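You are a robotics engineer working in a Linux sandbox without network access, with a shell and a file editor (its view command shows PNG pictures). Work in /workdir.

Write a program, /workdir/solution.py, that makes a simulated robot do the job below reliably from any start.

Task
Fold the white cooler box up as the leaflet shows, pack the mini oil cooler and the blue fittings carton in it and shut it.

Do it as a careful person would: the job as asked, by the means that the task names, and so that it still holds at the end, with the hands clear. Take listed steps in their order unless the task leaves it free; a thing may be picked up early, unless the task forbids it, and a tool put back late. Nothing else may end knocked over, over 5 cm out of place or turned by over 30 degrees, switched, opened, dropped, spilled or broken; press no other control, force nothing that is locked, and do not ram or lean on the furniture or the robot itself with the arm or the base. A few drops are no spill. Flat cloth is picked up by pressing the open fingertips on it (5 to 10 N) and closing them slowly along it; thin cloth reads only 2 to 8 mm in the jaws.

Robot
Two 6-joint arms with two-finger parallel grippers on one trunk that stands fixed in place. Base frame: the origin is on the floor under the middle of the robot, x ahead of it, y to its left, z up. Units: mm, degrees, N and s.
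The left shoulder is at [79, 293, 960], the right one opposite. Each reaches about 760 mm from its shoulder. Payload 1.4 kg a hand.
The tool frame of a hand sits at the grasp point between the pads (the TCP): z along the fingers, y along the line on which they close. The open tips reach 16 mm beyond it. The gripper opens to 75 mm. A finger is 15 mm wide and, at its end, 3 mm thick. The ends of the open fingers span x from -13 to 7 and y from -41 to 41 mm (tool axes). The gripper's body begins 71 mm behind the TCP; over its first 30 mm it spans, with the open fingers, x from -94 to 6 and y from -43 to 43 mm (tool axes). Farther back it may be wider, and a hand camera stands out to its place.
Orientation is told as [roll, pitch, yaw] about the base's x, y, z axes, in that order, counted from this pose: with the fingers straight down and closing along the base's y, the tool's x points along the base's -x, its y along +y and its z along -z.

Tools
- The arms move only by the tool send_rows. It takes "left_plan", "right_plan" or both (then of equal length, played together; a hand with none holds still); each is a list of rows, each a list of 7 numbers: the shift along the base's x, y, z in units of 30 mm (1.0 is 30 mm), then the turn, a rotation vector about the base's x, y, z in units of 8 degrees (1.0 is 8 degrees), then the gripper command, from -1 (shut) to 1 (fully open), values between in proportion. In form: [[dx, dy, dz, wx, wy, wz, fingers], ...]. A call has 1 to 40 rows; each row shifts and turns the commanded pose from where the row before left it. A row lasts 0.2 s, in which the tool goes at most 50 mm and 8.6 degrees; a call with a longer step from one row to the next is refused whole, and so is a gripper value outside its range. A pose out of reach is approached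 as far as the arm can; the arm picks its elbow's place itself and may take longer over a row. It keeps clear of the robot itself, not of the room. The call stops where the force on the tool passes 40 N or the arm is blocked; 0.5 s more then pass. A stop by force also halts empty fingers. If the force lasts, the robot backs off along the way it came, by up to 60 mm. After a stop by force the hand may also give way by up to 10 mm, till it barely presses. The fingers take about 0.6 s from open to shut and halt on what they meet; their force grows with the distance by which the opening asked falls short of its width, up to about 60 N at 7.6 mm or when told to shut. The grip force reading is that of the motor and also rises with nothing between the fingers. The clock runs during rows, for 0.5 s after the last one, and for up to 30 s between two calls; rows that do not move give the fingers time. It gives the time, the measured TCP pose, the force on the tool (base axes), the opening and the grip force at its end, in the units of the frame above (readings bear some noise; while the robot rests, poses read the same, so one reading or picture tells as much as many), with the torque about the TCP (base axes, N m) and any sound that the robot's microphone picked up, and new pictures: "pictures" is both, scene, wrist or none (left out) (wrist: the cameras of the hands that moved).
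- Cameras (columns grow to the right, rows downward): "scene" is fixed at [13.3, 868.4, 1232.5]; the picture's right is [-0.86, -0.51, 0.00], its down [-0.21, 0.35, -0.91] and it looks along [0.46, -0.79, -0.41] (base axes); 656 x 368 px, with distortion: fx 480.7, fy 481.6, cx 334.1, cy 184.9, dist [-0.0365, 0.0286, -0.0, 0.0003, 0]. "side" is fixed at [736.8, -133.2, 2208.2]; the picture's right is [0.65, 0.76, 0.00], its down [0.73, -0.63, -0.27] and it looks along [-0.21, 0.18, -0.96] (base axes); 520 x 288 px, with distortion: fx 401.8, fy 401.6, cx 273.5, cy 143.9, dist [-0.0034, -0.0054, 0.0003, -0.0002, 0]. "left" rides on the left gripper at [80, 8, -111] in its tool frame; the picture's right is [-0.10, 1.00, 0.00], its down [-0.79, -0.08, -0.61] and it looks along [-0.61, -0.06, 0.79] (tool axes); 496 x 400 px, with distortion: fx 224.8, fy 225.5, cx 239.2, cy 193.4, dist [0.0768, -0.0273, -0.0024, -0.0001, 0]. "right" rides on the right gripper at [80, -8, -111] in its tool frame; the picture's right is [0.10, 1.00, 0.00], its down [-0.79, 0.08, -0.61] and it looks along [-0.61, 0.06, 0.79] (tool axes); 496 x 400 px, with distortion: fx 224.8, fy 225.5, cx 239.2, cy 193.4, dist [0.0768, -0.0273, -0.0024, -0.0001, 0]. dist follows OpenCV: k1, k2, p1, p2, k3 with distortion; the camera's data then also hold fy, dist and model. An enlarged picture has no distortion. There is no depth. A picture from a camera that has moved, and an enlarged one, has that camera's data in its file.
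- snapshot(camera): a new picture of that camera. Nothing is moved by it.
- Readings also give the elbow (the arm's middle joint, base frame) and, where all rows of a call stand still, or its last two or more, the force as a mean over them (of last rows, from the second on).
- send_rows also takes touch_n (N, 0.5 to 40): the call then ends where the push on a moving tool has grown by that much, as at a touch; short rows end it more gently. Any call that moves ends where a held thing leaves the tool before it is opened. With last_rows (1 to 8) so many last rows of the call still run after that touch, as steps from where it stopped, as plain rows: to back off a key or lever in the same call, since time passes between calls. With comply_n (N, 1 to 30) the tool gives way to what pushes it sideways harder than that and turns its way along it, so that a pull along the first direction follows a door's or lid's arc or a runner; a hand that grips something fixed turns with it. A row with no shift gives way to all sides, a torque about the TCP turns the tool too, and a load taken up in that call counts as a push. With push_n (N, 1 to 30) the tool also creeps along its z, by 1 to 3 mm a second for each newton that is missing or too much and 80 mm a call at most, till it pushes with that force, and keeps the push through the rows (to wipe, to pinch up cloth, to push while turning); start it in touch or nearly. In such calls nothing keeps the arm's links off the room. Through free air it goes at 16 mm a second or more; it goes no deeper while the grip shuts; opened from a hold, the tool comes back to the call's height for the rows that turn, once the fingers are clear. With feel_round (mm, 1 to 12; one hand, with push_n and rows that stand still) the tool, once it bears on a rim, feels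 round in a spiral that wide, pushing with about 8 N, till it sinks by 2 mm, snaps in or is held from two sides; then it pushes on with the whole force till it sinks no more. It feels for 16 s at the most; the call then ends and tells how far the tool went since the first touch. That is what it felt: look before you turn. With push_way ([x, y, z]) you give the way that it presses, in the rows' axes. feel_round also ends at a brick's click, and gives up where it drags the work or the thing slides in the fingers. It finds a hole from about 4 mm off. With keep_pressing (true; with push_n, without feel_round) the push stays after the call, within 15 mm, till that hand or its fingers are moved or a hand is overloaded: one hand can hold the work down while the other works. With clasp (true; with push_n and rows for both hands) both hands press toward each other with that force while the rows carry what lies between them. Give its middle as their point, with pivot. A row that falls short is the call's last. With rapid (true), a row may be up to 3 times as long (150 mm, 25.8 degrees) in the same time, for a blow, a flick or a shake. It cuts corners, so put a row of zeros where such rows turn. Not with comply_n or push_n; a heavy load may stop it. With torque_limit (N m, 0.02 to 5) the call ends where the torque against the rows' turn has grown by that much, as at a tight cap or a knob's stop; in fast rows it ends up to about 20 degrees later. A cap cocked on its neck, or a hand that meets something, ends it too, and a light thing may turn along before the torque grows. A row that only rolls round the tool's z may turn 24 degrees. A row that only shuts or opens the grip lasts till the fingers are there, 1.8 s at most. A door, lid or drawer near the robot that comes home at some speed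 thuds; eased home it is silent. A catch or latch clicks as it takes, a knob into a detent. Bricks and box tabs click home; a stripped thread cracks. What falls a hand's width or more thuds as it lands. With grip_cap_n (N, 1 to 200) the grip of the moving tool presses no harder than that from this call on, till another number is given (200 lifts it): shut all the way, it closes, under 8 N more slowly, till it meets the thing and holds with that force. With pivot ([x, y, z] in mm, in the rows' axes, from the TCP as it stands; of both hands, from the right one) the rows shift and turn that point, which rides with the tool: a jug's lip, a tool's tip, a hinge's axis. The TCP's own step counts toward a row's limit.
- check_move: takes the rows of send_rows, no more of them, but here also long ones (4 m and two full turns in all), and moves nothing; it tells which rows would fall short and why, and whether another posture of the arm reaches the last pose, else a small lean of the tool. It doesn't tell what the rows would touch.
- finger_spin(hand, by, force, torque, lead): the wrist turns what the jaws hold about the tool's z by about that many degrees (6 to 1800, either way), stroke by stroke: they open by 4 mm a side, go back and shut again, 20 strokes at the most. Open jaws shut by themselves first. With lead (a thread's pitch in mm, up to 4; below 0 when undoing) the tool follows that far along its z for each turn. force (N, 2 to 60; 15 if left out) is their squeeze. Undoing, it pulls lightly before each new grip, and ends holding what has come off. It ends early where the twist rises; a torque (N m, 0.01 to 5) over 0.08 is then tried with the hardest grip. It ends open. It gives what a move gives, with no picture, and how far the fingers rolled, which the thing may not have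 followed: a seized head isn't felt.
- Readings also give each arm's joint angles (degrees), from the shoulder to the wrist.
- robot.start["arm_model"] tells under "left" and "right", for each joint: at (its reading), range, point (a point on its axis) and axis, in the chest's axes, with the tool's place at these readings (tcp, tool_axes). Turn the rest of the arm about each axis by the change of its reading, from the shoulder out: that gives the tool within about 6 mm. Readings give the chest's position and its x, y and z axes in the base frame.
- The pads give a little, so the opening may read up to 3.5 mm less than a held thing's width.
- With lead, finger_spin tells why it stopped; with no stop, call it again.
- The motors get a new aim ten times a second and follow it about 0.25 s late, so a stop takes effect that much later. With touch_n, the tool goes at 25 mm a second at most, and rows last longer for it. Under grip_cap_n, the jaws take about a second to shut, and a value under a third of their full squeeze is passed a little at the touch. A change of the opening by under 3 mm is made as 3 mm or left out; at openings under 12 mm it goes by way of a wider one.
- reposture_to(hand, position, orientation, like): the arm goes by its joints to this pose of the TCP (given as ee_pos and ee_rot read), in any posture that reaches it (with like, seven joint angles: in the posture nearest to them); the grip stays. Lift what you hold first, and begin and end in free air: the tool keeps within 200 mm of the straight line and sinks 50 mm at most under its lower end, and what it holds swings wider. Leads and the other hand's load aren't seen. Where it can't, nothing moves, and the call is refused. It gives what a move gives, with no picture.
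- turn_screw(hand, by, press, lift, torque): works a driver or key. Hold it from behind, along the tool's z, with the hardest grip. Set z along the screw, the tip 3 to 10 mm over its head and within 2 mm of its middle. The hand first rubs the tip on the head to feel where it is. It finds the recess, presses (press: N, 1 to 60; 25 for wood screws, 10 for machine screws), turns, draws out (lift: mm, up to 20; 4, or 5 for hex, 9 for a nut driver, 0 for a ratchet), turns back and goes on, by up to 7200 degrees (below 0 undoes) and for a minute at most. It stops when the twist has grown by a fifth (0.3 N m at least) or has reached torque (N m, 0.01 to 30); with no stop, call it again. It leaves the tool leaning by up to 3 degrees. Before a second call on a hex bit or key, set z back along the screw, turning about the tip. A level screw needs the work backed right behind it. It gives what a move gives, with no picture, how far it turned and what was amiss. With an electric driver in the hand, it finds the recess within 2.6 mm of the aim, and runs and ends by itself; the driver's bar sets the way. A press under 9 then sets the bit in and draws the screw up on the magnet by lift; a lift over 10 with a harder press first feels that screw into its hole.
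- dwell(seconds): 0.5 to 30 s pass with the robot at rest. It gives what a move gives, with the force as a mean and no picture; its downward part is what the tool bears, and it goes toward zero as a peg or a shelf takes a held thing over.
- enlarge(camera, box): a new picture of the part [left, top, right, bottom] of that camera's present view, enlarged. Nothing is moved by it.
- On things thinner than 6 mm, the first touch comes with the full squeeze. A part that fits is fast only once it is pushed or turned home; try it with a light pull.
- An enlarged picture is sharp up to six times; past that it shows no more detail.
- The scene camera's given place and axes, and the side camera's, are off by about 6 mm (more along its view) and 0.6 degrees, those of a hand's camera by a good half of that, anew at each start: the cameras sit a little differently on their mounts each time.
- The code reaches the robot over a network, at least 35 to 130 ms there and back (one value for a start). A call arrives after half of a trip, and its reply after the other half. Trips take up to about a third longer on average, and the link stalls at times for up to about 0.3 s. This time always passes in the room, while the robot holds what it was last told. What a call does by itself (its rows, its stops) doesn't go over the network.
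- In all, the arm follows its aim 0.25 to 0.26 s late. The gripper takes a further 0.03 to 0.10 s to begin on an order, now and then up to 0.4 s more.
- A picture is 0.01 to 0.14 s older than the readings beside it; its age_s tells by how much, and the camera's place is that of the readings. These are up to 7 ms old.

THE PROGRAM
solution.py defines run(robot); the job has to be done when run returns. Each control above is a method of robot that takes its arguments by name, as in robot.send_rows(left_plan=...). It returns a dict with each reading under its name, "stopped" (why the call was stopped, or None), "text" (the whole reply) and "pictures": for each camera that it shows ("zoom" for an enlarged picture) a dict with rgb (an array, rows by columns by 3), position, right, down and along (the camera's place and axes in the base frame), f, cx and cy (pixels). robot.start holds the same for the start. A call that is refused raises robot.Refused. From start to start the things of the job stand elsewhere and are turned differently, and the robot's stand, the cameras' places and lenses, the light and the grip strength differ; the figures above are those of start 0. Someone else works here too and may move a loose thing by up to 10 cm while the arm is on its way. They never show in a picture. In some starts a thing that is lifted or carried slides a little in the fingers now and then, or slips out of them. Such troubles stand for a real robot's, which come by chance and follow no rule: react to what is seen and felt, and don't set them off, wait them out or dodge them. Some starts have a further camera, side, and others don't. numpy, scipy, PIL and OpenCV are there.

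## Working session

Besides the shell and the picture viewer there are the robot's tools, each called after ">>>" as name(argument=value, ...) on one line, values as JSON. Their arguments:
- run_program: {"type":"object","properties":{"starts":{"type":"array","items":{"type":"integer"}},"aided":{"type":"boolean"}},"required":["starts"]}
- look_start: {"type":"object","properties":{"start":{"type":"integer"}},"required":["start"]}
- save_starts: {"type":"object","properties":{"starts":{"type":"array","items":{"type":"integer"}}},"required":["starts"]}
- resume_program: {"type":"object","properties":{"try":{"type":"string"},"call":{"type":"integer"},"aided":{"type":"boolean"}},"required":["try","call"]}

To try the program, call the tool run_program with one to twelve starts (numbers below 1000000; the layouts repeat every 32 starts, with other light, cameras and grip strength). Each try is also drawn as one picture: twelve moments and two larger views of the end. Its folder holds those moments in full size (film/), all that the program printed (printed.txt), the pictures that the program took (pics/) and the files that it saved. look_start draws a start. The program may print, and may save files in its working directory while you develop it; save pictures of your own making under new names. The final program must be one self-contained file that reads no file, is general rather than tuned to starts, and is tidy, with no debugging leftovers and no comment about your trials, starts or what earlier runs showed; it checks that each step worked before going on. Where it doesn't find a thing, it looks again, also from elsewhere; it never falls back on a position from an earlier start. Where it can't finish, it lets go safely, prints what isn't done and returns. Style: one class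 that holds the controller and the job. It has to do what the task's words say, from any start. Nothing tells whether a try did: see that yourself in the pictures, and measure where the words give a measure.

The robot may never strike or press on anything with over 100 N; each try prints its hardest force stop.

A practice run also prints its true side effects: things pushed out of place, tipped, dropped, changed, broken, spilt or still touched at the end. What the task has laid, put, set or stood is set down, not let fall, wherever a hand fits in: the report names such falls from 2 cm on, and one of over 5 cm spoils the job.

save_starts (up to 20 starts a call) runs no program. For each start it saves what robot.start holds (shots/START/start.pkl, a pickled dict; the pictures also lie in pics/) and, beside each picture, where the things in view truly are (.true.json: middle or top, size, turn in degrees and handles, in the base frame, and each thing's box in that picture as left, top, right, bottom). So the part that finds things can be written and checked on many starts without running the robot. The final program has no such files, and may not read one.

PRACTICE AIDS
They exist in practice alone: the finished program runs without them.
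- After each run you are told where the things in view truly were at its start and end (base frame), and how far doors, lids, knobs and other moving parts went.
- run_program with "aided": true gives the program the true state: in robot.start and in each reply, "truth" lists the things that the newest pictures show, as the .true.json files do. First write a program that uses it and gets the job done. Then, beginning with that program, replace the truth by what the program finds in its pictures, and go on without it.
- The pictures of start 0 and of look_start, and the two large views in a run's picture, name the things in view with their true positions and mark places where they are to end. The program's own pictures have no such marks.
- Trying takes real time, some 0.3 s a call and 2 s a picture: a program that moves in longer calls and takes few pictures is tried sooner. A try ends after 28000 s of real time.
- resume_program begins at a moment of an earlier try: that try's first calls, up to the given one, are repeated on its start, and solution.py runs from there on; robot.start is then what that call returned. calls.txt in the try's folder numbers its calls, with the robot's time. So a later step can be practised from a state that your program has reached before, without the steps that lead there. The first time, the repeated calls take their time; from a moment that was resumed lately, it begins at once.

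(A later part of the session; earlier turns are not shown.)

```bash
cd /workdir; head -c 29000 dev/job.py
```

```text
import itertools
from functools import partial,lru_cache
from geo import *
H=('left','right'); OTHER={'left':'right','right':'left'}; UP=np.array([0,0,1.]); Z3=np.zeros(3); TIP=np.array([0,0,16.])
KJ=np.array([80,80,80,10,10,10.]); FR=np.array([.25,.85,.55,.55,.5,.4]); TABLE=740.
HINGE={'RS':(None,(91.5,0),(1,0)),'LS':(None,(-91.5,0),(-1,0)),
 'RF':('RS',(115,-68.2),(0,-1)),'RB':('RS',(115,68.2),(0,1)),'LF':('LS',(-115,-68.2),(0,-1)),'LB':('LS',(-115,68.2),(0,1)),
 'FW':(None,(0,-71.6),(0,-1)),'WT':('FW',(0,-116.7),(0,-1)),'IW':('WT',(0,-123.5),(0,-1)),
 'BW':(None,(0,71.5),(0,1)),'LID':('BW',(0,116.5),(0,1)),'RW':('LID',(87.1,195),(1,0)),'LW':('LID',(-87.1,195),(-1,0)),'TK':('LID',(0,249.7),(0,1))}
def mirror(P): return [(-x,y) for x,y in P[::-1]]
def both(P): return P+mirror(P)
SHAPE={None:both([(91.5,-71.6),(91.5,71.5)]),'RS':[(91.5,-68.6),(136.5,-68.6),(136.5,68.6),(91.5,68.6)],
 'RF':[(95,-127),(124.4,-127),(134.4,-107),(134.4,-68.2),(95,-68.2)],'RB':[(95,68.2),(134.4,68.2),(134.4,101),(124.3,120.4),(95,120.4)],
 'FW':both([(92.9,-116.7),(92.9,-71.6)]),'WT':both([(88.4,-123.5),(88.4,-116.7)]),'IW':both([(85.4,-166.6),(88.3,-123.5)]),
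 'BW':both([(92.9,71.5),(92.9,116.5)]),'LID':both([(87.2,116.5),(87.2,249.7)]),'TK':both([(81.5,249.7),(70,286)]),
 'RW':[(87.1,123.3),(94.4,124.7),(100.2,128.3),(109,137.3),(116.3,148.7),(123.8,163.5),(123.8,228.2),(87.1,243)]}
for k in('S','F','B','W'): SHAPE['L'+k]=mirror(SHAPE['R'+k])
def panel(n,ang):
    if n is None: return np.eye(4)
    par,p,u=HINGE[n]; return panel(par,ang)@about((*p,0),cross((*u,0),UP)*ang.get(n,0))
def rim(P,step):
    P=np.array(P,float); return np.vstack([np.linspace(a,b,int(np.linalg.norm(b-a)/step)+1,endpoint=False) for a,b in zip(P,np.roll(P,-1,0))])
RIM={n:np.pad(rim(P,12),((0,0),(0,1))) for n,P in SHAPE.items()}
def cloud(ang,names=SHAPE): return np.vstack([ap(panel(n,ang),RIM[n]) for n in names])
def cs(a): return np.cos(np.radians(a)),np.sin(np.radians(a))
def lerp(A,B,s): return TF(rv(logR(B[:3,:3]@A[:3,:3].T)*s)@A[:3,:3],A[:3,3]*(1-s)+B[:3,3]*s)
def frame(z,x):
    z=unit(z); x=unit(x-z*(z@x)); return np.array([x,cross(z,x),z]).T
def pose(p,R,off=TIP): return TF(R,np.asarray(p,float)-R@off)
def dist(A,B): return np.sqrt(np.maximum((A*A).sum(1)[:,None]+(B*B).sum(1)-2*A@B.T,0))
def corner(R,d):
    C=np.array([(x,y,15.5) for x in(5.5,-4) for y in(2.5,-2.5)]); k=C@R.T@d; wt=np.exp((k-k.max())/.7); return wt@C/wt.sum()
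def leaning(h,p,lean,roll=0,swing=0):
    """tool axes at p, the fingers leaning away from the shoulder"""
    d=rv(UP*swing)@unit((p-BASE[h])*(1,1,0)); c,sn=cs(lean)
    return frame(d*sn-UP*c,-d)@rv([0,0,roll])
def leading(R,n,depth):
    """the tip, set forward to the plane in which the shut fingers, so deep behind an edge, meet a face that they push along n"""
    C=np.array([(x,y*(3+.16*d),16-d) for d in(0,depth) for x in(6.5,-5-d) for y in(1,-1)]); m=R.T@n
    return TIP+m*((C-TIP)@m).max()
FINGER=np.array([(0,2,5,9),(-10,5,-18,16),(-22,10,-45,23)]); PALM=np.array([(x,y,z,27) for x,u,z in((-15,22,-85),(-70,22,-85),(-44,40,-105)) for y in(u,-u)]+[(-44,0,-135,38),(82,0,-113,24),(35,0,-118,14)])
LINKS=np.array([(339,0,324,43),(339,0,380,40),(300,0,385,40),(265,0,324,50),(210,0,324,46),(150,0,324,41),(90,0,320,41.)]); LINK_OF=[4,3,3,3,2,2,2]
def spheres(h,q,w):
    T,L=fk(h,q,True); F=FINGER+(0,w/2,0,0); S=np.vstack([F,F*(1,-1,1,1),PALM,LINKS]); n=len(LINKS); L=L[LINK_OF]
    S[:-n,:3]=ap(T,S[:-n,:3]); S[-n:,:3]=np.einsum('jab,jb->ja',L[:,:3,:3],LINKS[:,:3])+L[:,:3,3]
    return S
def gap(A,B): return (dist(A[:,:3],B[:,:3])-A[:,None,3]-B[:,3]).min()
def off_platform(S): return (np.hypot(np.maximum(S[:,0]-160,0),np.maximum(S[:,2]-845,0))-S[:,3]).min()
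@lru_cache
def skin(w):
    E=np.vstack([np.linspace(a,b,7) for a,b in(((6.5,3,16),(6.5,21,-50)),((-5,3,16),(-75,10,-55)),((0,3,16),(-35,18,-55)))])+(0,w/2,0)
    E=np.vstack([E,[(x,y,z) for x in(6,-27,-60,-94) for y,z in((15,-71),(45,-71),(67,-95))],[(104,8,-115),(82,20,-95),(-44,50,-160),(6,0,-160),(-94,0,-160)]])
    return np.vstack([E,E*(1,-1,1)])
def loaded(h,q,off,F,M=Z3): return q+np.degrees(jac(h,q,off).T@np.r_[F,M]/KJ)
def bearable(h,k,press):
    """the downward force, up to press, that the soft joints give within their travel"""
    q=ik(h,k.T)
    if q is None: return 0
    give=np.linalg.norm(fk(h,loaded(h,q,k.off,-20*UP))[:3,3]-k.T[:3,3])/20
    return min(press,112/give,13000/np.linalg.norm((k.T[:3,3]-BASE[h])[:2]))
def slack(q): return min((q-LO).min(),(HI-q).min(),q[2]-18)
def above(h,T,dz):
    p=ap(T,TIP)+UP*dz; ax=unit(cross(p-BASE[h],UP))
    for a in range(0,60,3):
        A=pose(p,rv(ax*a)@T[:3,:3]); q=ik(h,A)
        if q is not None and q[2]>34 and q[3]>-84: return A
    return TF(None,UP*dz)@T
PARK={h:pose((370,sg*320,900),R0) for h,sg in(('left',1),('right',-1))}
GOODS={'mini oil cooler':(140,48,26),'blue fittings carton':(80,34,26)}
class Trouble(Exception): pass
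class Key:
    """A wanted tool pose, with the force that its point `off` is to exert, the opening and the least number of rows."""
    def __init__(s,T,F=Z3,w=0,off=TIP,rows=1,M=Z3,shut=False): s.T,s.F,s.w,s.off,s.rows,s.M,s.shut=T,np.array(F,float),w,np.array(off,float),rows,np.array(M,float),shut
    M=Z3; shut=False
    def but(s,**kw): return Key(**{**s.__dict__,'rows':1,**kw})
def between(a,b,t): return Key(lerp(a.T,b.T,t),a.F+(b.F-a.F)*t,a.w+(b.w-a.w)*t,a.off+(b.off-a.off)*t,1,a.M+(b.M-a.M)*t,b.shut)
def touch_down(k): return [k.but(T=TF(None,UP*14)@k.T,F=Z3,M=Z3),k.but(F=-1.5*UP,M=Z3,rows=4),k.but(rows=3)]
def room(h,keys):
    """spheres that the arm takes up at these keys, or None if one is out of reach"""
    S=[]
    Q=[ik(h,k.T) for k in keys]
    if any(q is None or slack(q)<4 or q[2]<30 for q in Q): return None
    for k,q in zip(keys,Q):
        S.append(spheres(h,q,k.w))
        if k.F.any():
            q=loaded(h,q,k.off,k.F)
            if slack(q)<1.5: return None
            S.append(spheres(h,q,k.w))
    S=np.vstack(S); return S if off_platform(S)>3 else None
class Job:
    def __init__(s,robot):
        s.robot=robot; s.last=dict(robot.start)
        s.cmd={h:toolT(s.last,h) for h in H}; s.bias={h:np.zeros(6) for h in H}; s.sgn={h:np.zeros(6) for h in H}
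        s.key={h:Key(s.true(h),w=s.last[h+'_width']) for h in H}; s.holder=s.pin=None
    def call(s,name,**kw):
        r=getattr(s.robot,name)(**kw); s.last.update(r); return r
    def P(s,p): return ap(s.B,p)
    def V(s,v): return s.B[:3,:3]@np.asarray(v,float)
    def tip(s,h): return ap(inv(s.B)@s.true(h),s.key[h].off)
    # ---- motion
    def command(s,h,k):
        q=ik(h,s.raw(h,k.T)); q0=ik(h,s.raw(h,s.key[h].T))
        if q is None: raise Trouble('a pose is out of reach')
        if q0 is not None: s.sgn[h]=np.clip(s.sgn[h]+(q-q0)/.15,-1,1)
        s.key[h]=k; load=loaded(h,q,k.off,k.F,k.M)-q
        load*=min(1,108/(np.linalg.norm(fk(h,q+load)[:3,3]-fk(h,q)[:3,3])+1))
        return fk(h,np.clip(q+load+FR*s.sgn[h]*max(0,1-np.linalg.norm(k.F)/14)+s.bias[h],LO+.4,HI-.4))
    def anchor(s,*hands):
        for h in hands:
            s.cmd[h]=toolT(s.last,h); s.key[h]=Key(s.true(h),w=s.last[h+'_width']); s.bias[h]=np.zeros(6)
            if s.holder==h: s.holder=None
    def recover(s):
        """lets go, draws the fingers back along themselves and lifts both hands"""
        for h in H:
            k=s.key[h]
            if ap(k.T,TIP)[2]>TABLE+70: continue
            k=k.but(F=Z3,M=Z3,shut=False,w=0 if h==s.holder else min(75,s.last[h+'_width']+14),rows=3); s.holder=None if s.holder==h else s.holder
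            s.play({h:s.rows(h,[k,k.but(T=TF(None,UP*8)@k.T@TF(None,(0,0,-25)),rows=3)])},grip_cap_n=200)
        s.rise(*H)
    def play(s,plans,**kw):
        """plans: hand -> one key per row"""
        n=max(map(len,plans.values())); rows={h:[] for h in plans}
        for i in range(n):
            C={h:s.command(h,K[min(i,len(K)-1)]) for h,K in plans.items()}
            D={h:np.r_[(C[h][:3,3]-s.cmd[h][:3,3])/30,logR(C[h][:3,:3]@s.cmd[h][:3,:3].T)/8] for h in C}
            m=max(1,int(np.ceil(max(max(np.linalg.norm(d[:3])/1.64,np.linalg.norm(d[3:])/1.06) for d in D.values()))))
            for h in C: rows[h]+=[[*map(float,D[h]/m),-1. if s.key[h].shut else float(np.clip(s.key[h].w/37.5-1,-1,1))]]*m; s.cmd[h]=C[h]
        for i in range(0,len(rows[h]),40):
            r=s.call('send_rows',**{h+'_plan':R[i:i+40] for h,R in rows.items()},**kw)
            short=[k+str(v) for k,v in r.items() if 'out of reach' in k]
            if r['stopped'] or short: s.anchor(*plans); raise Trouble(r['stopped'] or short[0])
    def rows(s,h,keys,step=30.):
        a=s.key[h]; out=[]
        for b in keys:
            n=max(b.rows,int(np.ceil(max(np.linalg.norm(b.T[:3,3]-a.T[:3,3])/step,np.linalg.norm(logR(b.T[:3,:3]@a.T[:3,:3].T))/7))))
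            out+=[between(a,b,(i+1)/n) for i in range(n)]; a=b
        return out
    def move(s,h,*keys,**kw):
        """the other hand, if it holds the box down, bears half of the sideways load"""
        plans={h:s.rows(h,keys)}
        if s.holder==OTHER[h]:
            plans[s.holder]=[s.pin.but(F=s.pin.F-.45*a.F*(1,1,0)) for a in plans[h]]
        s.play(plans,**kw)
    def exerted(s,h):
        k=s.key[h]; J=jac(h,joints(s.last,h),k.off)[:3]
        return k.F+np.linalg.solve(J/KJ@J.T*1000,ap(k.T,k.off)-ap(s.true(h),k.off))
    def settle(s,h,tol=1.5,tries=2):
        for i in range(tries):
            k=s.key[h]
            if np.linalg.norm(ap(k.T,k.off)-ap(s.true(h),k.off))<tol: break
            s.bias[h]=s.bias[h]+.8*(ik(h,s.raw(h,k.T))-joints(s.last,h)); s.play({h:[k]})
    def rise(s,*hands,z=75):
        plans={}
        for h in hands:
            k=s.key[h]; dz=TABLE+z-ap(k.T,TIP)[2]
            keys=([k.but(F=Z3,M=Z3,rows=2)] if k.F.any() else [])+([k.but(T=above(h,k.T,dz),F=Z3,M=Z3)] if dz>3 else [])
            if keys: plans[h]=s.rows(h,keys)
            if s.holder==h: s.holder=None
        if plans: s.play(plans)
    def sweep(s,start,goal):
        Q={h:(ik(h,start[h].T),ik(h,goal.get(h,start[h]).T)) for h in H}; n=1
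        while True:
            J={h:np.linspace(a,b,n+1) for h,(a,b) in Q.items()}; P={h:[fk(h,q) for q in J[h]] for h in goal}
            if all(np.linalg.norm(a[:3,3]-b[:3,3])<46 and np.linalg.norm(logR(a[:3,:3]@b[:3,:3].T))<8 for p in P.values() for a,b in zip(p,p[1:])): break
            n+=1+n//8
        plans={}
        for h in goal:
            z=np.array([ap(T,TIP)[2] for T in P[h]]); lift=np.maximum(0,np.linspace(z[0],z[-1],n+1)-z)
            plans[h]=[goal[h].but(T=TF(None,UP*d)@T) for T,d in zip(P[h][1:],lift[1:])]
        S=[[spheres(h,J[h][i],max(start[h].w,goal.get(h,start[h]).w)) for h in H] for i in range(1,n+1)]
        return plans,min(min(gap(a,b),off_platform(a)+10,off_platform(b)+10) for a,b in S)
    def goto(s,goal):
        """through free air, by way of the parking places where the hands would meet"""
        park={h:goal[h].but(T=PARK[h]) for h in goal}; best=None
        routes=[[goal]]+[[{h:park[h]},{OTHER[h]:goal[OTHER[h]]},{h:goal[h]}] for h in goal if len(goal)>1]+[[park,goal]]
        for route in routes:
            at=dict(s.key); legs=[]; clear=999
            for leg in route:
                plans,c=s.sweep(at,leg); legs.append(plans); clear=min(clear,c); at.update(leg)
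            if best is None or clear>best[0]+3: best=(clear,legs)
            if clear>6: break
        for h in goal: s.bias[h]=s.bias[h]*0
        for plans in best[1]: s.play(plans)
    # ---- choosing postures
    def holds(s,h,spots,press,obstacles):
        out=[]; E=skin(0)
        for i,p in enumerate(spots):
            p=s.P(np.r_[p,1.5][:3]); d=p-BASE[h]; az=np.degrees(np.arctan2(d[1],d[0]))
            for lean,daz,roll in itertools.product((8,20,32,44,54),(0,-30,30,-60,60),(0,-45,45,-90,90)):
                d=np.r_[cs(az+daz),0]; R=frame(d*cs(lean)[1]-UP*cs(lean)[0],-d)@rv([0,0,roll]); off=corner(R,-UP)
                k=Key(pose(p,R,off),Z3,0,off); W=ap(k.T,E)
                if (W[:,2]-TABLE+.3*(E[:,2]-16)).min()<-4 or(len(obstacles) and dist(W,obstacles).min()<14): continue
                f=bearable(h,k,press); k.F=-f*UP; S=room(h,[k])
                if S is not None: out.append((i*1.5+lean*.1+abs(daz)*.05+abs(roll)*.02+(press-f)*1.2,k,S))
        return sorted(out,key=lambda c:c[0])
    def pins(s,spots,press,sweeps,h):
        C=np.vstack([cloud(s.ang),*sweeps]); obstacles=s.P(C[C[:,2]>8]); out=s.holds(h,spots,press,obstacles); k=s.pin
        if s.holder==h and min(np.linalg.norm(s.tip(h)[:2]-p[:2]) for p in spots)<20 and(not len(obstacles) or dist(ap(k.T,skin(0)),obstacles).min()>12):
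            out.insert(0,(-4,k.but(F=-bearable(h,k,press)*UP),room(h,[k])))
        return out
    def slant(s,lam,b,spin):
        """tool axes with the fingers leaning by lam towards the back of the box and by b along it, closing across the box"""
        c,sn=cs(lam); return frame(s.V((np.tan(np.radians(b)),sn,-c)),s.V((spin,0,0)))
    def ramps(s,h):
        """the shut fingers stand on the front wall"""
        out=[]
        for a,b,lam,spin in itertools.product((0,25,-25),(0,15,-15,28,-28),(40,30),(1,-1)):
            R=s.slant(lam,b,spin); off=corner(R,-UP); k=Key(pose(s.P((a,-68.5,47)),R,off),s.V((0,4,-15)),0,off); S=room(h,[k])
            if S is not None: out.append((abs(a)*.1+abs(b)*.15+(40-lam)*.3,k,S))
        return sorted(out,key=lambda c:c[0])
    def team(s,options,holders,until=None):
        """options: (cost, hand, function giving keys). Puts the holder down and the worker over its first key."""
        holds={}; best=None
        for cost,h,make in sorted(options,key=lambda c:c[0]):
            if best and cost>best[0]-2: break
            keys=make(); S=room(h,keys)
            if S is None: continue
            o=OTHER[h]; S=room(h,keys[:until]) if until else S
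            if o not in holds: holds[o]=holders(o)
            for c2,k,S2 in holds[o]:
                if best and cost+c2>best[0]: break
                g=gap(S,S2); c=cost+c2+max(0,50-g)*.5
                if g>0 and(best is None or c<best[0]): best=(c,h,keys,k,g,make,c2<0)
        if best is None: raise Trouble('no posture for both hands')
        c,h,keys,k,g,make,stay=best; o=OTHER[h]; s.note('team %s cost %.0f gap %.0f'%(h,c,g),'holder',ap(inv(s.B)@k.T,k.off),s.B[:3,:3].T@k.T[:3,2]*10,k.F[2].round())
        z=max(TABLE+70,s.P(cloud(s.ang))[:,2].max()+25); hover=keys[0].but(T=above(h,keys[0].T,max(0,z-ap(keys[0].T,TIP)[2])),F=Z3)
        if stay:
            s.rise(h,z=z-TABLE); s.goto({h:hover}); s.play({o:[k]})
        else:
            s.rise(*H,z=z-TABLE); s.goto({h:hover,o:k.but(T=above(o,k.T,max(30,z-ap(k.T,TIP)[2])),F=Z3)})
            K=touch_down(k); s.play({o:s.rows(o,K[:1])}); s.settle(o); s.play({o:s.rows(o,K[1:])}); s.holder=o
        s.pin=k
        return h,make
    def slide(s,goal,press=14):
        B0=s.B; mid=TF(None,(0,55,0)); Bs=[lerp(B0@mid,goal@mid,t)@inv(mid) for t in np.linspace(0,1,5)]; best=None
        spots=[(sg*x,y) for sg in(1,-1) for x,y in((115,0),(115,-95),(115,92),(105,195),(50,-145),(45,267),(55,94))]
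        def keys(h,p):
            P=[ap(B,(*p,1.5)) for B in Bs]; out=[]
            if min(q[0] for q in P)<s.edge+15: return
            for lean in(12,24,36,48):
                out=[]
                for i,q in enumerate(P):
                    d=unit((q-BASE[h])*(1,1,0)); R=frame(d*cs(lean)[1]-UP*cs(lean)[0],-d)@rv([0,0,45 if h=='right' else -45]); off=corner(R,-UP)
                    v=P[min(i+1,4)]-P[max(i-1,0)]; out.append(Key(pose(q,R,off),press*(.5*v/(np.linalg.norm(v)+3)-UP),0,off,3))
                S=room(h,out)
                if S is not None: return lean,out,S.reshape(5,-1,4)
        K={h:{p:k for p in spots if(k:=keys(h,p))} for h in H}
        for(a,A),(b,B) in itertools.product(K['left'].items(),K['right'].items()):
            d=np.linalg.norm(np.subtract(a,b)); g=min(gap(x,y) for x,y in zip(A[2],B[2])); c=A[0]+B[0]-min(d,300)*.3+max(0,30-g)
            if d>180 and g>0 and(best is None or c<best[0]): best=(c,{'left':A[1],'right':B[1]},a,b)
        if best is None: raise Trouble('no way to slide the blank')
        K=best[1]; s.note('slide',best[0],best[2:]); s.rise(*H); s.goto({h:K[h][0].but(T=above(h,K[h][0].T,60),F=Z3) for h in H})
        s.play({h:s.rows(h,touch_down(K[h][0].but(F=-press*UP))) for h in H})
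        n=int(max(np.linalg.norm(K[h][4].T[:3,3]-K[h][0].T[:3,3]) for h in H)/45)+1
        s.play({h:s.rows(h,[K[h][0].but(rows=2)]+[k.but(rows=n) for k in K[h][1:]],99) for h in H})
        for i in range(3):
            0 and s.note([(K[h][4].T[:3,3]-s.true(h)[:3,3]).round() for h in H],[s.exerted(h).round() for h in H])
            if max(np.linalg.norm(ap(K[h][4].T,TIP)-ap(s.true(h),TIP)) for h in H)<6: break
            s.play({h:s.rows(h,[K[h][4].but(F=np.r_[np.clip(s.exerted(h)[:2],-.7*press,.7*press),-press],rows=4)]) for h in H})
        s.play({h:s.rows(h,[s.key[h].but(T=s.true(h),F=-press*UP,rows=2)],99) for h in H})
        s.B=goal; s.rise(*H); s.look(*H); s.show('slid')

    def hinge(s,name,a=0):
        """a point on the hinge, the way out along its panel and the way along the hinge"""
        par,p,u=HINGE[name]; u=s.V((*u,0.)); e=cross(u,UP)
        return s.P((*p,0))+e*a,u,e
    def obstacles(s,skip=()):
        C=cloud(s.ang,[n for n in SHAPE if n not in skip]); return s.P(C[C[:,2]>8])
    def clear(s,keys,obstacles,least=9):
        for k in keys:
            E=skin(k.w); W=ap(k.T,E)
            if (W[:,2]-TABLE+.12*(E[:,2]-16)).min()<-3.5 or(len(obstacles) and dist(W,obstacles).min()<least): return False
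        return True
    def solo(s,options,skip=()):
        """options: (cost, hand, function giving keys); the cheapest one that has room"""
        best=None; obstacles=s.obstacles(skip)
        for cost,h,make in sorted(options,key=lambda c:c[0]):
            if best and cost>=best[0]: break
            keys=make()
            if s.clear(keys,obstacles) and room(h,keys) is not None:
                cost+=max(0,20-min(slack(ik(h,k.T)) for k in keys))*.5
                if best is None or cost<best[0]: best=(cost,h,make)
        return best
    def approach(s,h,k):
        s.rise(*H); o=OTHER[h]
        s.goto({h:k.but(T=above(h,k.T,max(0,TABLE+75-ap(k.T,TIP)[2])),F=Z3,M=Z3),o:Key(PARK[o],w=s.key[o].w)})
    def nips(s,name,L,g,along,press,tops=(50,42,34)):
        def make(a,b,sg,top):
            p,u,e=s.hinge(name,a*sg)
            def key(phi,w,press=0,side=0,outer=0,up=0,**kw):
                c,sn=cs(phi); R=frame(u*sn-UP*c+e*np.tan(np.radians(b)),sg*e)
                off=np.array([corner(R,-UP)[0],-np.sign(R[:,1]@u)*(w/2+1.5+np.clip(phi/5,-1.5,1.5)),16])
                return Key(pose(p-u*g+UP*(up+1.5),R,off),-press*UP-side*u,w,off,M=-e*outer*w/1000,**kw)
            w=L+g+7; f=press*.22
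            return [key(-3,w,up=12),key(-3,w,1.5,rows=4),key(-3,w,press,0,6,rows=3),key(-3,w-9,press,f,4,shut=True,rows=6),
                    key(top/2,w-9,press,f,-4,shut=True),key(top,w-9,press,f,-4,shut=True),key(top,w+5,press,rows=2),key(top-15,w+8,rows=2),key(0,w+8,up=35)]
        return [(abs(a)*.05+abs(b)*.4+(50-top)*.4,h,partial(make,a,b,sg,top)) for h in H for a in along for b in(0,7,-7) for sg in(1,-1) for top in tops]
    def turns(s,name,L,start,over,along):
        """a flap is gripped by its faces and bent over; past 140 degrees it is pressed on with a slack grip"""
        depth=L*.75-13.7; rest=.64*over-7; far=min(over,142)
        def make(a,b,sg,skew):
            p,u,e=s.hinge(name,a)
            def key(th,w,r=L-depth,out=0,press=0,hand=None,**kw):
                c,sn=cs(th); d=u*c+UP*sn; n=UP*c-u*sn; z=rv(e*((hand or th)-th))@d
                R=frame(-z+e*np.tan(np.radians(b)),sg*e); off=corner(R,-z)*(1,0,1)
                return Key(pose(p+d*r+n*out,R,off),-press*UP,w,off,**kw)
            th=max(start+skew,40); c,sn=cs(th-start); w=22; grip=dict(shut=True,press=3); ready=dict(r=L*c-depth,out=w/2-L*sn-4.5)
            return [key(th,w,ready['r']+depth+6,ready['out']),key(th,w,**ready,rows=4),key(th,3,rows=5,shut=True),*[key(t,3,**grip) for t in np.linspace(th,far-4,3)[1:]],
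                    key(min(over,154),3,shut=True,press=26 if over>140 else 3,hand=far,rows=5),key(far-8,3,**grip,rows=3),key(rest,3,**grip),key(rest,20,rows=2),key(rest,20,L+12)]
        return [(abs(a)*.05+abs(b)*.2+skew*.2,h,partial(make,a,b,sg,skew)) for h in H for a in along for b in(0,12,-12,25,-25,35,-35) for sg in(1,-1) for skew in(15,28)]
    def nip(s,name,L,g=6,along=(0,),press=22,squeeze=13,skip=(),tops=(50,42,34)):
        best=s.solo(s.nips(name,L,g,along,press,tops),[name,*skip])
        if best is None: raise Trouble('no posture to lift '+name)
        _,h,make=best; s.note('nip',name,h,make.args); K=make(); s.approach(h,K[0]); s.move(h,K[0]); s.settle(h)
        s.move(h,*K[1:3]); s.move(h,*K[3:6],grip_cap_n=squeeze); s.show('top',h); s.move(h,*K[6:],grip_cap_n=200); s.look(h); s.show('nipped',h)
    def turn(s,name,L,over,along=(0,),dwell=6):
        best=s.solo(s.turns(name,L,s.ang[name],over,along),[name]+[n for n in HINGE if HINGE[n][0]==name])
        if best is None: raise Trouble('no posture to turn '+name)
        _,h,make=best; s.note('turn',name,h,make.args); K=make(); s.approach(h,K[0]); s.move(h,K[0]); s.settle(h)
        s.move(h,K[1]); s.move(h,*K[2:5],grip_cap_n=50); s.move(h,K[5],grip_cap_n=50 if over<150 else 14); s.show('over',h); s.call('dwell',seconds=dwell)
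        s.move(h,*K[6:],grip_cap_n=40); s.look(h); s.show('turned',h)
    def flattens(s,name,along,g=45):
        """one finger holds the lid down, the other lays a standing flap flat on it"""
        start=s.ang[name]
        def make(a,b,sg):
            p,u,e=s.hinge(name,a)
            def key(tip,press=0,outer=0,up=0,**kw):
                w=np.hypot(tip[0]+g,tip[1]); c,sn=(tip[0]+g)/w,tip[1]/w; R=frame(u*sn-UP*c+e*np.tan(np.radians(b)),sg*e)
                off=np.array([corner(R,-UP)[0],-np.sign(R[:,1]@u)*(w/2+1.5),16])
                return Key(pose(p-u*g+UP*(up+1.5),R,off),-press*UP,w,off,M=-e*outer*w/1000,**kw)
            wide=(36*cs(start)[0]+13,19); clear=(6,19)
            return [key(wide,up=38),key(wide,up=10,rows=2),key(wide,1.5,rows=3),key(wide,14,rows=3),key((-10,20),16,3,rows=4),key((-19,12),18,7,rows=3),key((-21,0),22,16,rows=4),
                    key((-19,12),16,4,rows=3),key((-10,20),12,rows=2),key(clear,10,rows=3),key(clear,rows=2),key(clear,up=40,rows=2)]
        return [(abs(a)*.05+abs(b)*.3,h,partial(make,a,b,sg)) for h in H for a in along for b in(0,8,-8,16,-16) for sg in(1,-1)]
    def flatten(s,name,along=(0,20,-20)):
        best=s.solo(s.flattens(name,along),[name])
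        if best is None: raise Trouble('no posture to press '+name)
        _,h,make=best; s.note('flatten',name,h,make.args); K=make(); s.approach(h,K[0]); s.move(h,K[0]); s.settle(h)
        s.move(h,*K[1:5]); s.show('a',h); s.move(h,K[5]); s.show('b',h); s.move(h,K[6]); s.show('flat',h); s.call('dwell',seconds=3); s.move(h,*K[7:]); s.look(h); s.show('flattened',h)
    def ears(s,name,full=152):
        side,(x,y),(_,out)=HINGE[name]; way=np.sign(x); start,up=s.ang[name],s.ang[side]
        def make(b,sg,gain,over):
            def key(th,w,at=None,upright=88,depth=15,**kw):
                T=lambda th:s.B@panel(name,{side:upright,name:th}); R=T(th)[:3,:3]@frame((-way,np.tan(np.radians(b))*out,0),(0,sg*out,0))
                return Key(pose(ap(T(th if at is None else at),(way*(134.4-depth),y+out*(31+4*(sg>0)),0)),R),Z3,w,**kw)
            first=start+gain; rest=.57*over-2; back=max(rest,first)
            return [key(first,30,start,up,-14),key(first,30,start,up,rows=3),key(first,3,rows=5,shut=True),*[key(t,3,shut=True) for t in np.linspace(first,over,6)[1:]],
                    *[key(t,3,upright=up,shut=True) for t in np.linspace(over,back,3)[1:]],key(back,20,rest,up,rows=2),key(back,20,rest,up,-16)]
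        return [((full-over)*.1+25*(over<full)+abs(b)*.2+gain*.15,h,partial(make,b,sg,gain,over)) for h in H for b in(0,12,-12,24,-24) for sg in(1,-1) for gain in(0,28)
                for over in(full,120,95,70) if over>start*1.75+40 or over==full]
    def ear(s,name):
        spots=[(0,0),(50,0),(-50,0),(0,185),(0,-94),(50,185),(-50,185),(0,94),(0,265)]
        h,make=s.team(s.ears(name),partial(s.pins,spots,12,[cloud({**s.ang,name:b},[name]) for b in(45,90,150)]))
        K=make(); s.move(h,K[0]); s.settle(h); s.move(h,K[1]); s.move(h,*K[2:8],grip_cap_n=30); s.call('dwell',seconds=4)
        s.move(h,*K[8:],grip_cap_n=200); s.look(h); s.show('turned',h)
    def rolls(s):
        def make(a,b,sg):
            _,u,e=s.hinge('FW')
            def key(p,n,lam,w,F,**kw):
                c,sn=cs(lam); R=frame(-u*sn-UP*c+e*np.tan(np.radians(b)),sg*e); y=-np.sign(R[:,1]@u)
                return Key(pose(p,R,off:=(corner(R,-UP)[0],y*(w/2+1.5+np.clip(4*y*R[:,1]@n,-1.5,1.5)),16)),F,w,off,**kw)
            def face(th,top,inner,r):
                T=s.B@panel('IW',{'FW':th,'WT':top,'IW':inner}); return ap(T,(a,-123.5-r,-1.5)),T[:3,2]
            def push(th,top,inner,r,f,lam=38,out=None,hold=0):
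                p,n=face(th,top,inner,r); w=0 if out is None else((s.P((a,-73.1-out,0))-p)@u)/cs(lam)[0]
                return key(p,n,lam,w,n*f-u*hold,rows=2)
            low=lambda y,z,**kw:key(s.P((a,y,z)),-u,38,0,Z3,**kw)
            astride=lambda y,z,lam,f:key(s.P((a,y,z)),u,lam,y+75,-f*UP-2*u,rows=4)
            return [low(-176,6),low(-159,6,rows=4),push(8,7,29,33,2),push(28,12,38,30,2.5),push(58,12,38,27,2.5),push(88,11,36,25,3),
                    push(91,11,55,25,5,25,9),push(91,11,79,26,6,15,7,1.5),astride(-43,40,10,11),astride(-47,24,4,10),astride(-47,22,0,4).but(shut=True,rows=6)]
        return [(abs(a)*.05+abs(b)*.15,h,partial(make,a,b,sg)) for h in H for a in(0,20,-20) for b in(0,12,-12,25,-25) for sg in(1,-1)]
    def roll(s):
        spots=[(0,30),(40,30),(-40,30),(0,10)]
        h,make=s.team(s.rolls(),partial(s.pins,spots,22,[cloud({**s.ang,'FW':90,'WT':b},['FW','IW']) for b in(0,45,90)]))
        K=make(); s.note(make.args); s.move(h,K[0]); s.settle(h)
        for k in K[1:]:
            s.move(h,k)
            if K.index(k) in(4,5,6,7): s.settle(h,4,1)
            s.show('%s'%ap(inv(s.B)@k.T,k.off)[1:].round(),h)
        s.move(h,K[-1].but(shut=True,rows=5),grip_cap_n=30); s.show('shut',h)
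    def carries(s,goal):
        mid=TF(None,(0,55,0)); Bs=[lerp(s.B@mid,goal@mid,t)@inv(mid) for t in np.linspace(0,1,5)]
        def make(side,a,b,sg):
            way=HINGE[side][2][0]; T=panel(side,s.ang); R=T[:3,:3]@frame((-way,np.tan(np.radians(b)),0),(0,sg,0))
            key=lambda B,w,depth=18,**kw:Key(B@pose(ap(T,(way*(136.5-depth),a,0)),R),w=w,**kw)
            return [key(Bs[0],26,-14),key(Bs[0],26,rows=3),key(Bs[0],3,rows=5,shut=True),*[key(B,3,F=-1.5*UP,shut=True,rows=2) for B in Bs[1:]],key(goal,22,rows=2),key(goal,22,-14)]
        return [(abs(b)*.1+abs(a-20)*.05,h,partial(make,side,a,b,sg)) for h in H for side in('RS','LS') for a in(20,-25,0) for b in(0,15,-15,30,-30) for sg in(1,-1)]
    def carry(s,goal):
        best=s.solo(s.carries(goal),list(HINGE))
        if best is None: raise Trouble('no posture to move the box')
        _,h,make=best; s.note('carry',h,make.args); K=make(); s.approach(h,K[0]); s.move(h,K[0]); s.settle(h)
        s.move(h,K[1]); s.move(h,*K[2:7],grip_cap_n=30); s.settle(h,3,1); s.move(h,*K[7:],grip_cap_n=200); s.B=goal; s.look(h); s.show('carried',h)
    def shifts(s,name,goal):
        """a thing is taken by its long sides and set down at the goal, either way round"""
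        at=s.goods[name]; size=GOODS[name]
        def make(b,sg,end):
            G=TF(frame((np.tan(np.radians(b)),0,-1),(sg,0,0)))@TF(None,-TIP); G=TF(None,(0,0,9))@G; to=goal@TF(rv(UP*end)); wide=size[1]+24
            key=lambda T,z,w,**kw:Key(TF(None,UP*z)@T@G,w=w,**kw); held=dict(w=size[1],shut=True)
            return [key(at,36,wide),key(at,0,wide,rows=4),key(at,0,rows=5,**held),key(at,75,rows=3,**held),key(to,75,**held),key(to,52,**held),
                    key(to,4,rows=5,**held),key(to,0,F=-2*UP,rows=3,**held),key(to,0,size[1]+7,rows=2),key(to,50,size[1]+7,rows=4)]
        return [(abs(b)*.2+20*(h=='left'),h,partial(make,b,sg,end)) for h in H for b in(0,12,-12,24,-24,36,-36) for sg in(1,-1) for end in(0,180)]
    def shift(s,name,goal):
        best=s.solo(s.shifts(name,goal),list(HINGE))
        if best is None: raise Trouble('no posture to move the '+name)
        _,h,make=best; s.note('shift',h,make.args); K=make(); s.approach(h,K[0]); s.move(h,K[0]); s.settle(h)
        s.move(h,K[1]); s.move(h,K[2],grip_cap_n=25); s.move(h,K[3]); s.show('lifted',h); s.goto({h:K[4]}); s.move(h,K[5]); s.settle(h)
        s.move(h,*K[6:8]); s.show('set',h); s.move(h,*K[8:],grip_cap_n=200); s.look(h); s.show('packed',h)
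    def lifts(s,top=68):
        """the lid is raised by one of its standing flaps"""
        start=s.ang['BW']
        def make(name,a,b,sg,share):
            _,p,u=HINGE[name]; u=np.array((*u,0.)); e=cr
```

```bash
cd /workdir; tail -c +28700 dev/job.py
```

```text
ove(h,*K[6:8]); s.show('set',h); s.move(h,*K[8:],grip_cap_n=200); s.look(h); s.show('packed',h)
    def lifts(s,top=68):
        """the lid is raised by one of its standing flaps"""
        start=s.ang['BW']
        def make(name,a,b,sg,share):
            _,p,u=HINGE[name]; u=np.array((*u,0.)); e=cross(u,UP); T=lambda th:s.B@panel(name,{**s.ang,'BW':th})
            R=T(start)[:3,:3]@frame(-u+e*np.tan(np.radians(b)),sg*e)
            def key(th,w,depth=16,pull=0,**kw):
                c,sn=cs(th); return Key(pose(ap(T(th),np.r_[p,0]+u*(36.5-depth)+e*a),rv(s.V((share*(th-start),0,0)))@R),s.V((0,-sn,c))*pull,w,**kw)
            rest=.6*top-8
            return [key(start,26,-14),key(start,26,rows=3),key(start,3,rows=5,shut=True),*[key(t,3,pull=2,rows=2,shut=True) for t in np.linspace(start,top,5)[1:]],
                    key(rest,3,rows=3,shut=True),key(rest,22,rows=2),key(rest,22,-14)]
        return ([(abs(b)*.15+abs(a)*.05,h,partial(make,'TK',a,b,sg,.72)) for h in H for a in(0,35,-35) for b in(0,15,-15,30,-30) for sg in(1,-1)]+
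                [(abs(b)*.1+share*5,h,partial(make,n,0,b*way,sg,share)) for h in H for n,way in(('RW',1),('LW',-1)) for b in(0,-15) for sg in(1,-1) for share in(.15,.4)])
    def lift(s):
        h,make=s.team(s.lifts(),partial(s.pins,s.packed(),16,[cloud({**s.ang,'BW':70},['LID','TK','RW','LW'])]))
        K=make(); s.note(make.args); s.move(h,K[0]); s.settle(h); s.move(h,K[1]); s.move(h,*K[2:5],grip_cap_n=20); s.show('half',*H); s.move(h,*K[5:7]); s.show('top',*H); s.call('dwell',seconds=3)
        s.move(h,*K[7:],grip_cap_n=200); s.look(h); s.show('lifted',h)
    def packed(s): return [ap(inv(s.B)@s.goods[n],(x*GOODS[n][0],0,26)) for x in(0,.25,-.25) for n in GOODS]
    def shuts(s):
        start=s.ang['BW']+s.ang['LID']
        def make(a,b,spin,lam):
            c,sn=cs(lam); R=frame(s.V((np.tan(np.radians(b)),-sn,-c)),s.V((0,1,0)))@rv(UP*spin)
            def key(th,f=2,back=0,up=0,**kw):
                T=s.B@panel('LID',{'BW':min(th,90),'LID':max(0,th-90)})
                if th<90-lam: n=s.V((0,-c,sn)); off=leading(R,n,25)-(0,0,25); p=ap(T,(a,250,0)); f=s.V((0,-f,0))/cs(th)[1]
                else: n=T[:3,2]; off=corner(R,n); p=ap(T,(a,np.interp(th,(70,105),(226,200)),-1.5)); f=n*f
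                return Key(pose(p-n*back+UP*up,R,off),f,0,off,**kw)
            return [key(start,0,45,24),key(start,0,10,rows=3),*[key(t,1.6,rows=2) for t in np.linspace(start+4,90,4)],*[key(t,2.5,rows=2) for t in(105,120,135,150)]]
        return [(abs(b)*.15+abs(a)*.1+abs(lam-32)*.3,h,partial(make,a,b,spin,lam)) for h in H for a in(0,30,-30) for b in(0,15,-15,30,-30,40) for spin in(90,-90,180) for lam in(32,40)]
    def tucks(s):
        """one fingertip bends the tuck flap and draws it down behind the front wall; the other keeps the lid down and presses it home"""
        rest=s.ang['TK']; r=24
        def make(a,b,spin):
            def span(C,I,F,inner=False,**kw):
                d=s.B[:3,:3].T@(I-C); w=np.hypot(*d[1:])-1.5; R=s.slant(np.degrees(np.arctan2(d[2],d[1])),b,spin); y=np.sign(R[:,1]@(I-C))
                off=np.array([corner(R,-UP)[0],y*(w/2+1.5 if inner else -w/2),16])
                return Key(pose(I if inner else C,R,off),F,w,off,**kw)
            def key(th,flap,gap,back=0,**kw):
                wall=90 if gap is None else 87; ang={'BW':wall,'LID':th-wall,'TK':flap}; T=s.B@panel('TK',ang); c,sn=cs(flap)
                N=120*np.clip((flap-rest)/(98-rest),0,1)/r; F=T[:3,2]*N+T[:3,1]*((230-N*r-N*133*c)/133/sn)
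                C=ap(T,(a,249.7+r,-1.5))+UP*back
                return span(C,C+s.V((0,46,36)) if gap is None else ap(s.B@panel('LID',ang),(a,206,-1.5-gap)),F*(back==0),**kw)
            def home(th,y,z,f,up=0,**kw):
                return span(s.P((a,y,z+up)),ap(s.B@panel('LID',{'BW':89,'LID':th-89}),(a,206,-1.5))+UP*up,-f*UP,True,**kw)
            return [key(150,rest,None,25),key(150,rest,None,8),key(152,rest+8,None,rows=4),key(153,78,8,rows=6),key(154,90,4,rows=3),key(157,100,2,rows=3),key(163,103,1,rows=3),key(170,100,0,rows=4),
                    home(173,-67,56,3,rows=4),home(182,-72,54,5,rows=4),home(182,-72,54,11,rows=3),home(182,-72,54,0,45,rows=8)]
        return [(abs(a)*.1+abs(b)*.15,h,partial(make,a,b,spin)) for h in H for a in(0,20,-20) for b in(0,12,-12,24,-24) for spin in(1,-1)]
    def stops(s):
        """the shut fingers stand on the table behind the back wall"""
        def make(a,b,spin):
            R=s.slant(-32,b,spin); off=corner(R,-UP); key=lambda y,z,f=0,**kw:Key(pose(s.P((a,y,z)),R,off),-f*UP,0,off,**kw)
            return [key(92,80),key(88,5,rows=2),key(78,3,rows=3),key(78,-1.5,2,rows=2),key(78,-1.5,16,rows=3)]
        return [(abs(a)*.1+abs(b)*.15,h,partial(make,a,b,spin)) for h in H for a in(0,20,-20) for b in(0,15,-15,28,-28) for spin in(1,-1)]
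    def shut(s):
        h,make=s.team(s.shuts(),s.ramps,10); o=OTHER[h]
        K=make(); s.note(make.args); s.move(h,K[0]); s.settle(h); s.move(h,*K[1:4]); s.show('up',h); s.move(h,*K[4:10]); s.show('pushed',*H)
        if s.tang['LID']<45: raise Trouble('missed')
        make=s.solo([c for c in s.tucks() if c[1]==o],list(HINGE))[2]; G=make(); s.note(make.args)
        make=s.solo([c for c in s.stops() if c[1]==h],list(HINGE))[2]; S=make(); s.note(make.args)
        k=s.pin.but(F=Z3,rows=2); s.holder=None; s.move(o,k,k.but(T=k.T@TF(None,(0,0,-75)),rows=3),G[0]); s.move(o,G[1]); s.settle(o); s.show('near',*H)
        s.move(o,G[2]); s.show('touch',*H)
        k=K[9].but(F=Z3,rows=4); s.move(h,k.but(T=TF(None,UP*25)@k.T),S[0].but(T=TF(None,UP*40)@S[0].T),*S[:2]); s.settle(h); s.show('left',*H); s.move(h,*S[2:]); s.show('stop',*H)
        for i,k in enumerate(G[3:],3):
            s.move(o,k); a=s.tang; s.show('g%d %s'%(i,ap(inv(s.B)@k.T,k.off)[1:].round())+' tip %s'%ap(panel('TK',a),(0,286,-1.5))[1:].round(),o)
            if i in(4,5,6): s.settle(o,1.5,3); s.show('  settled tip %s'%ap(panel('TK',a),(0,286,-1.5))[1:].round(),o)
            if i==8: s.move(h,S[3].but(F=Z3,rows=2),S[1],S[0]); s.goto({h:Key(PARK[h])})
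            if i==10: s.call('dwell',seconds=8)
```

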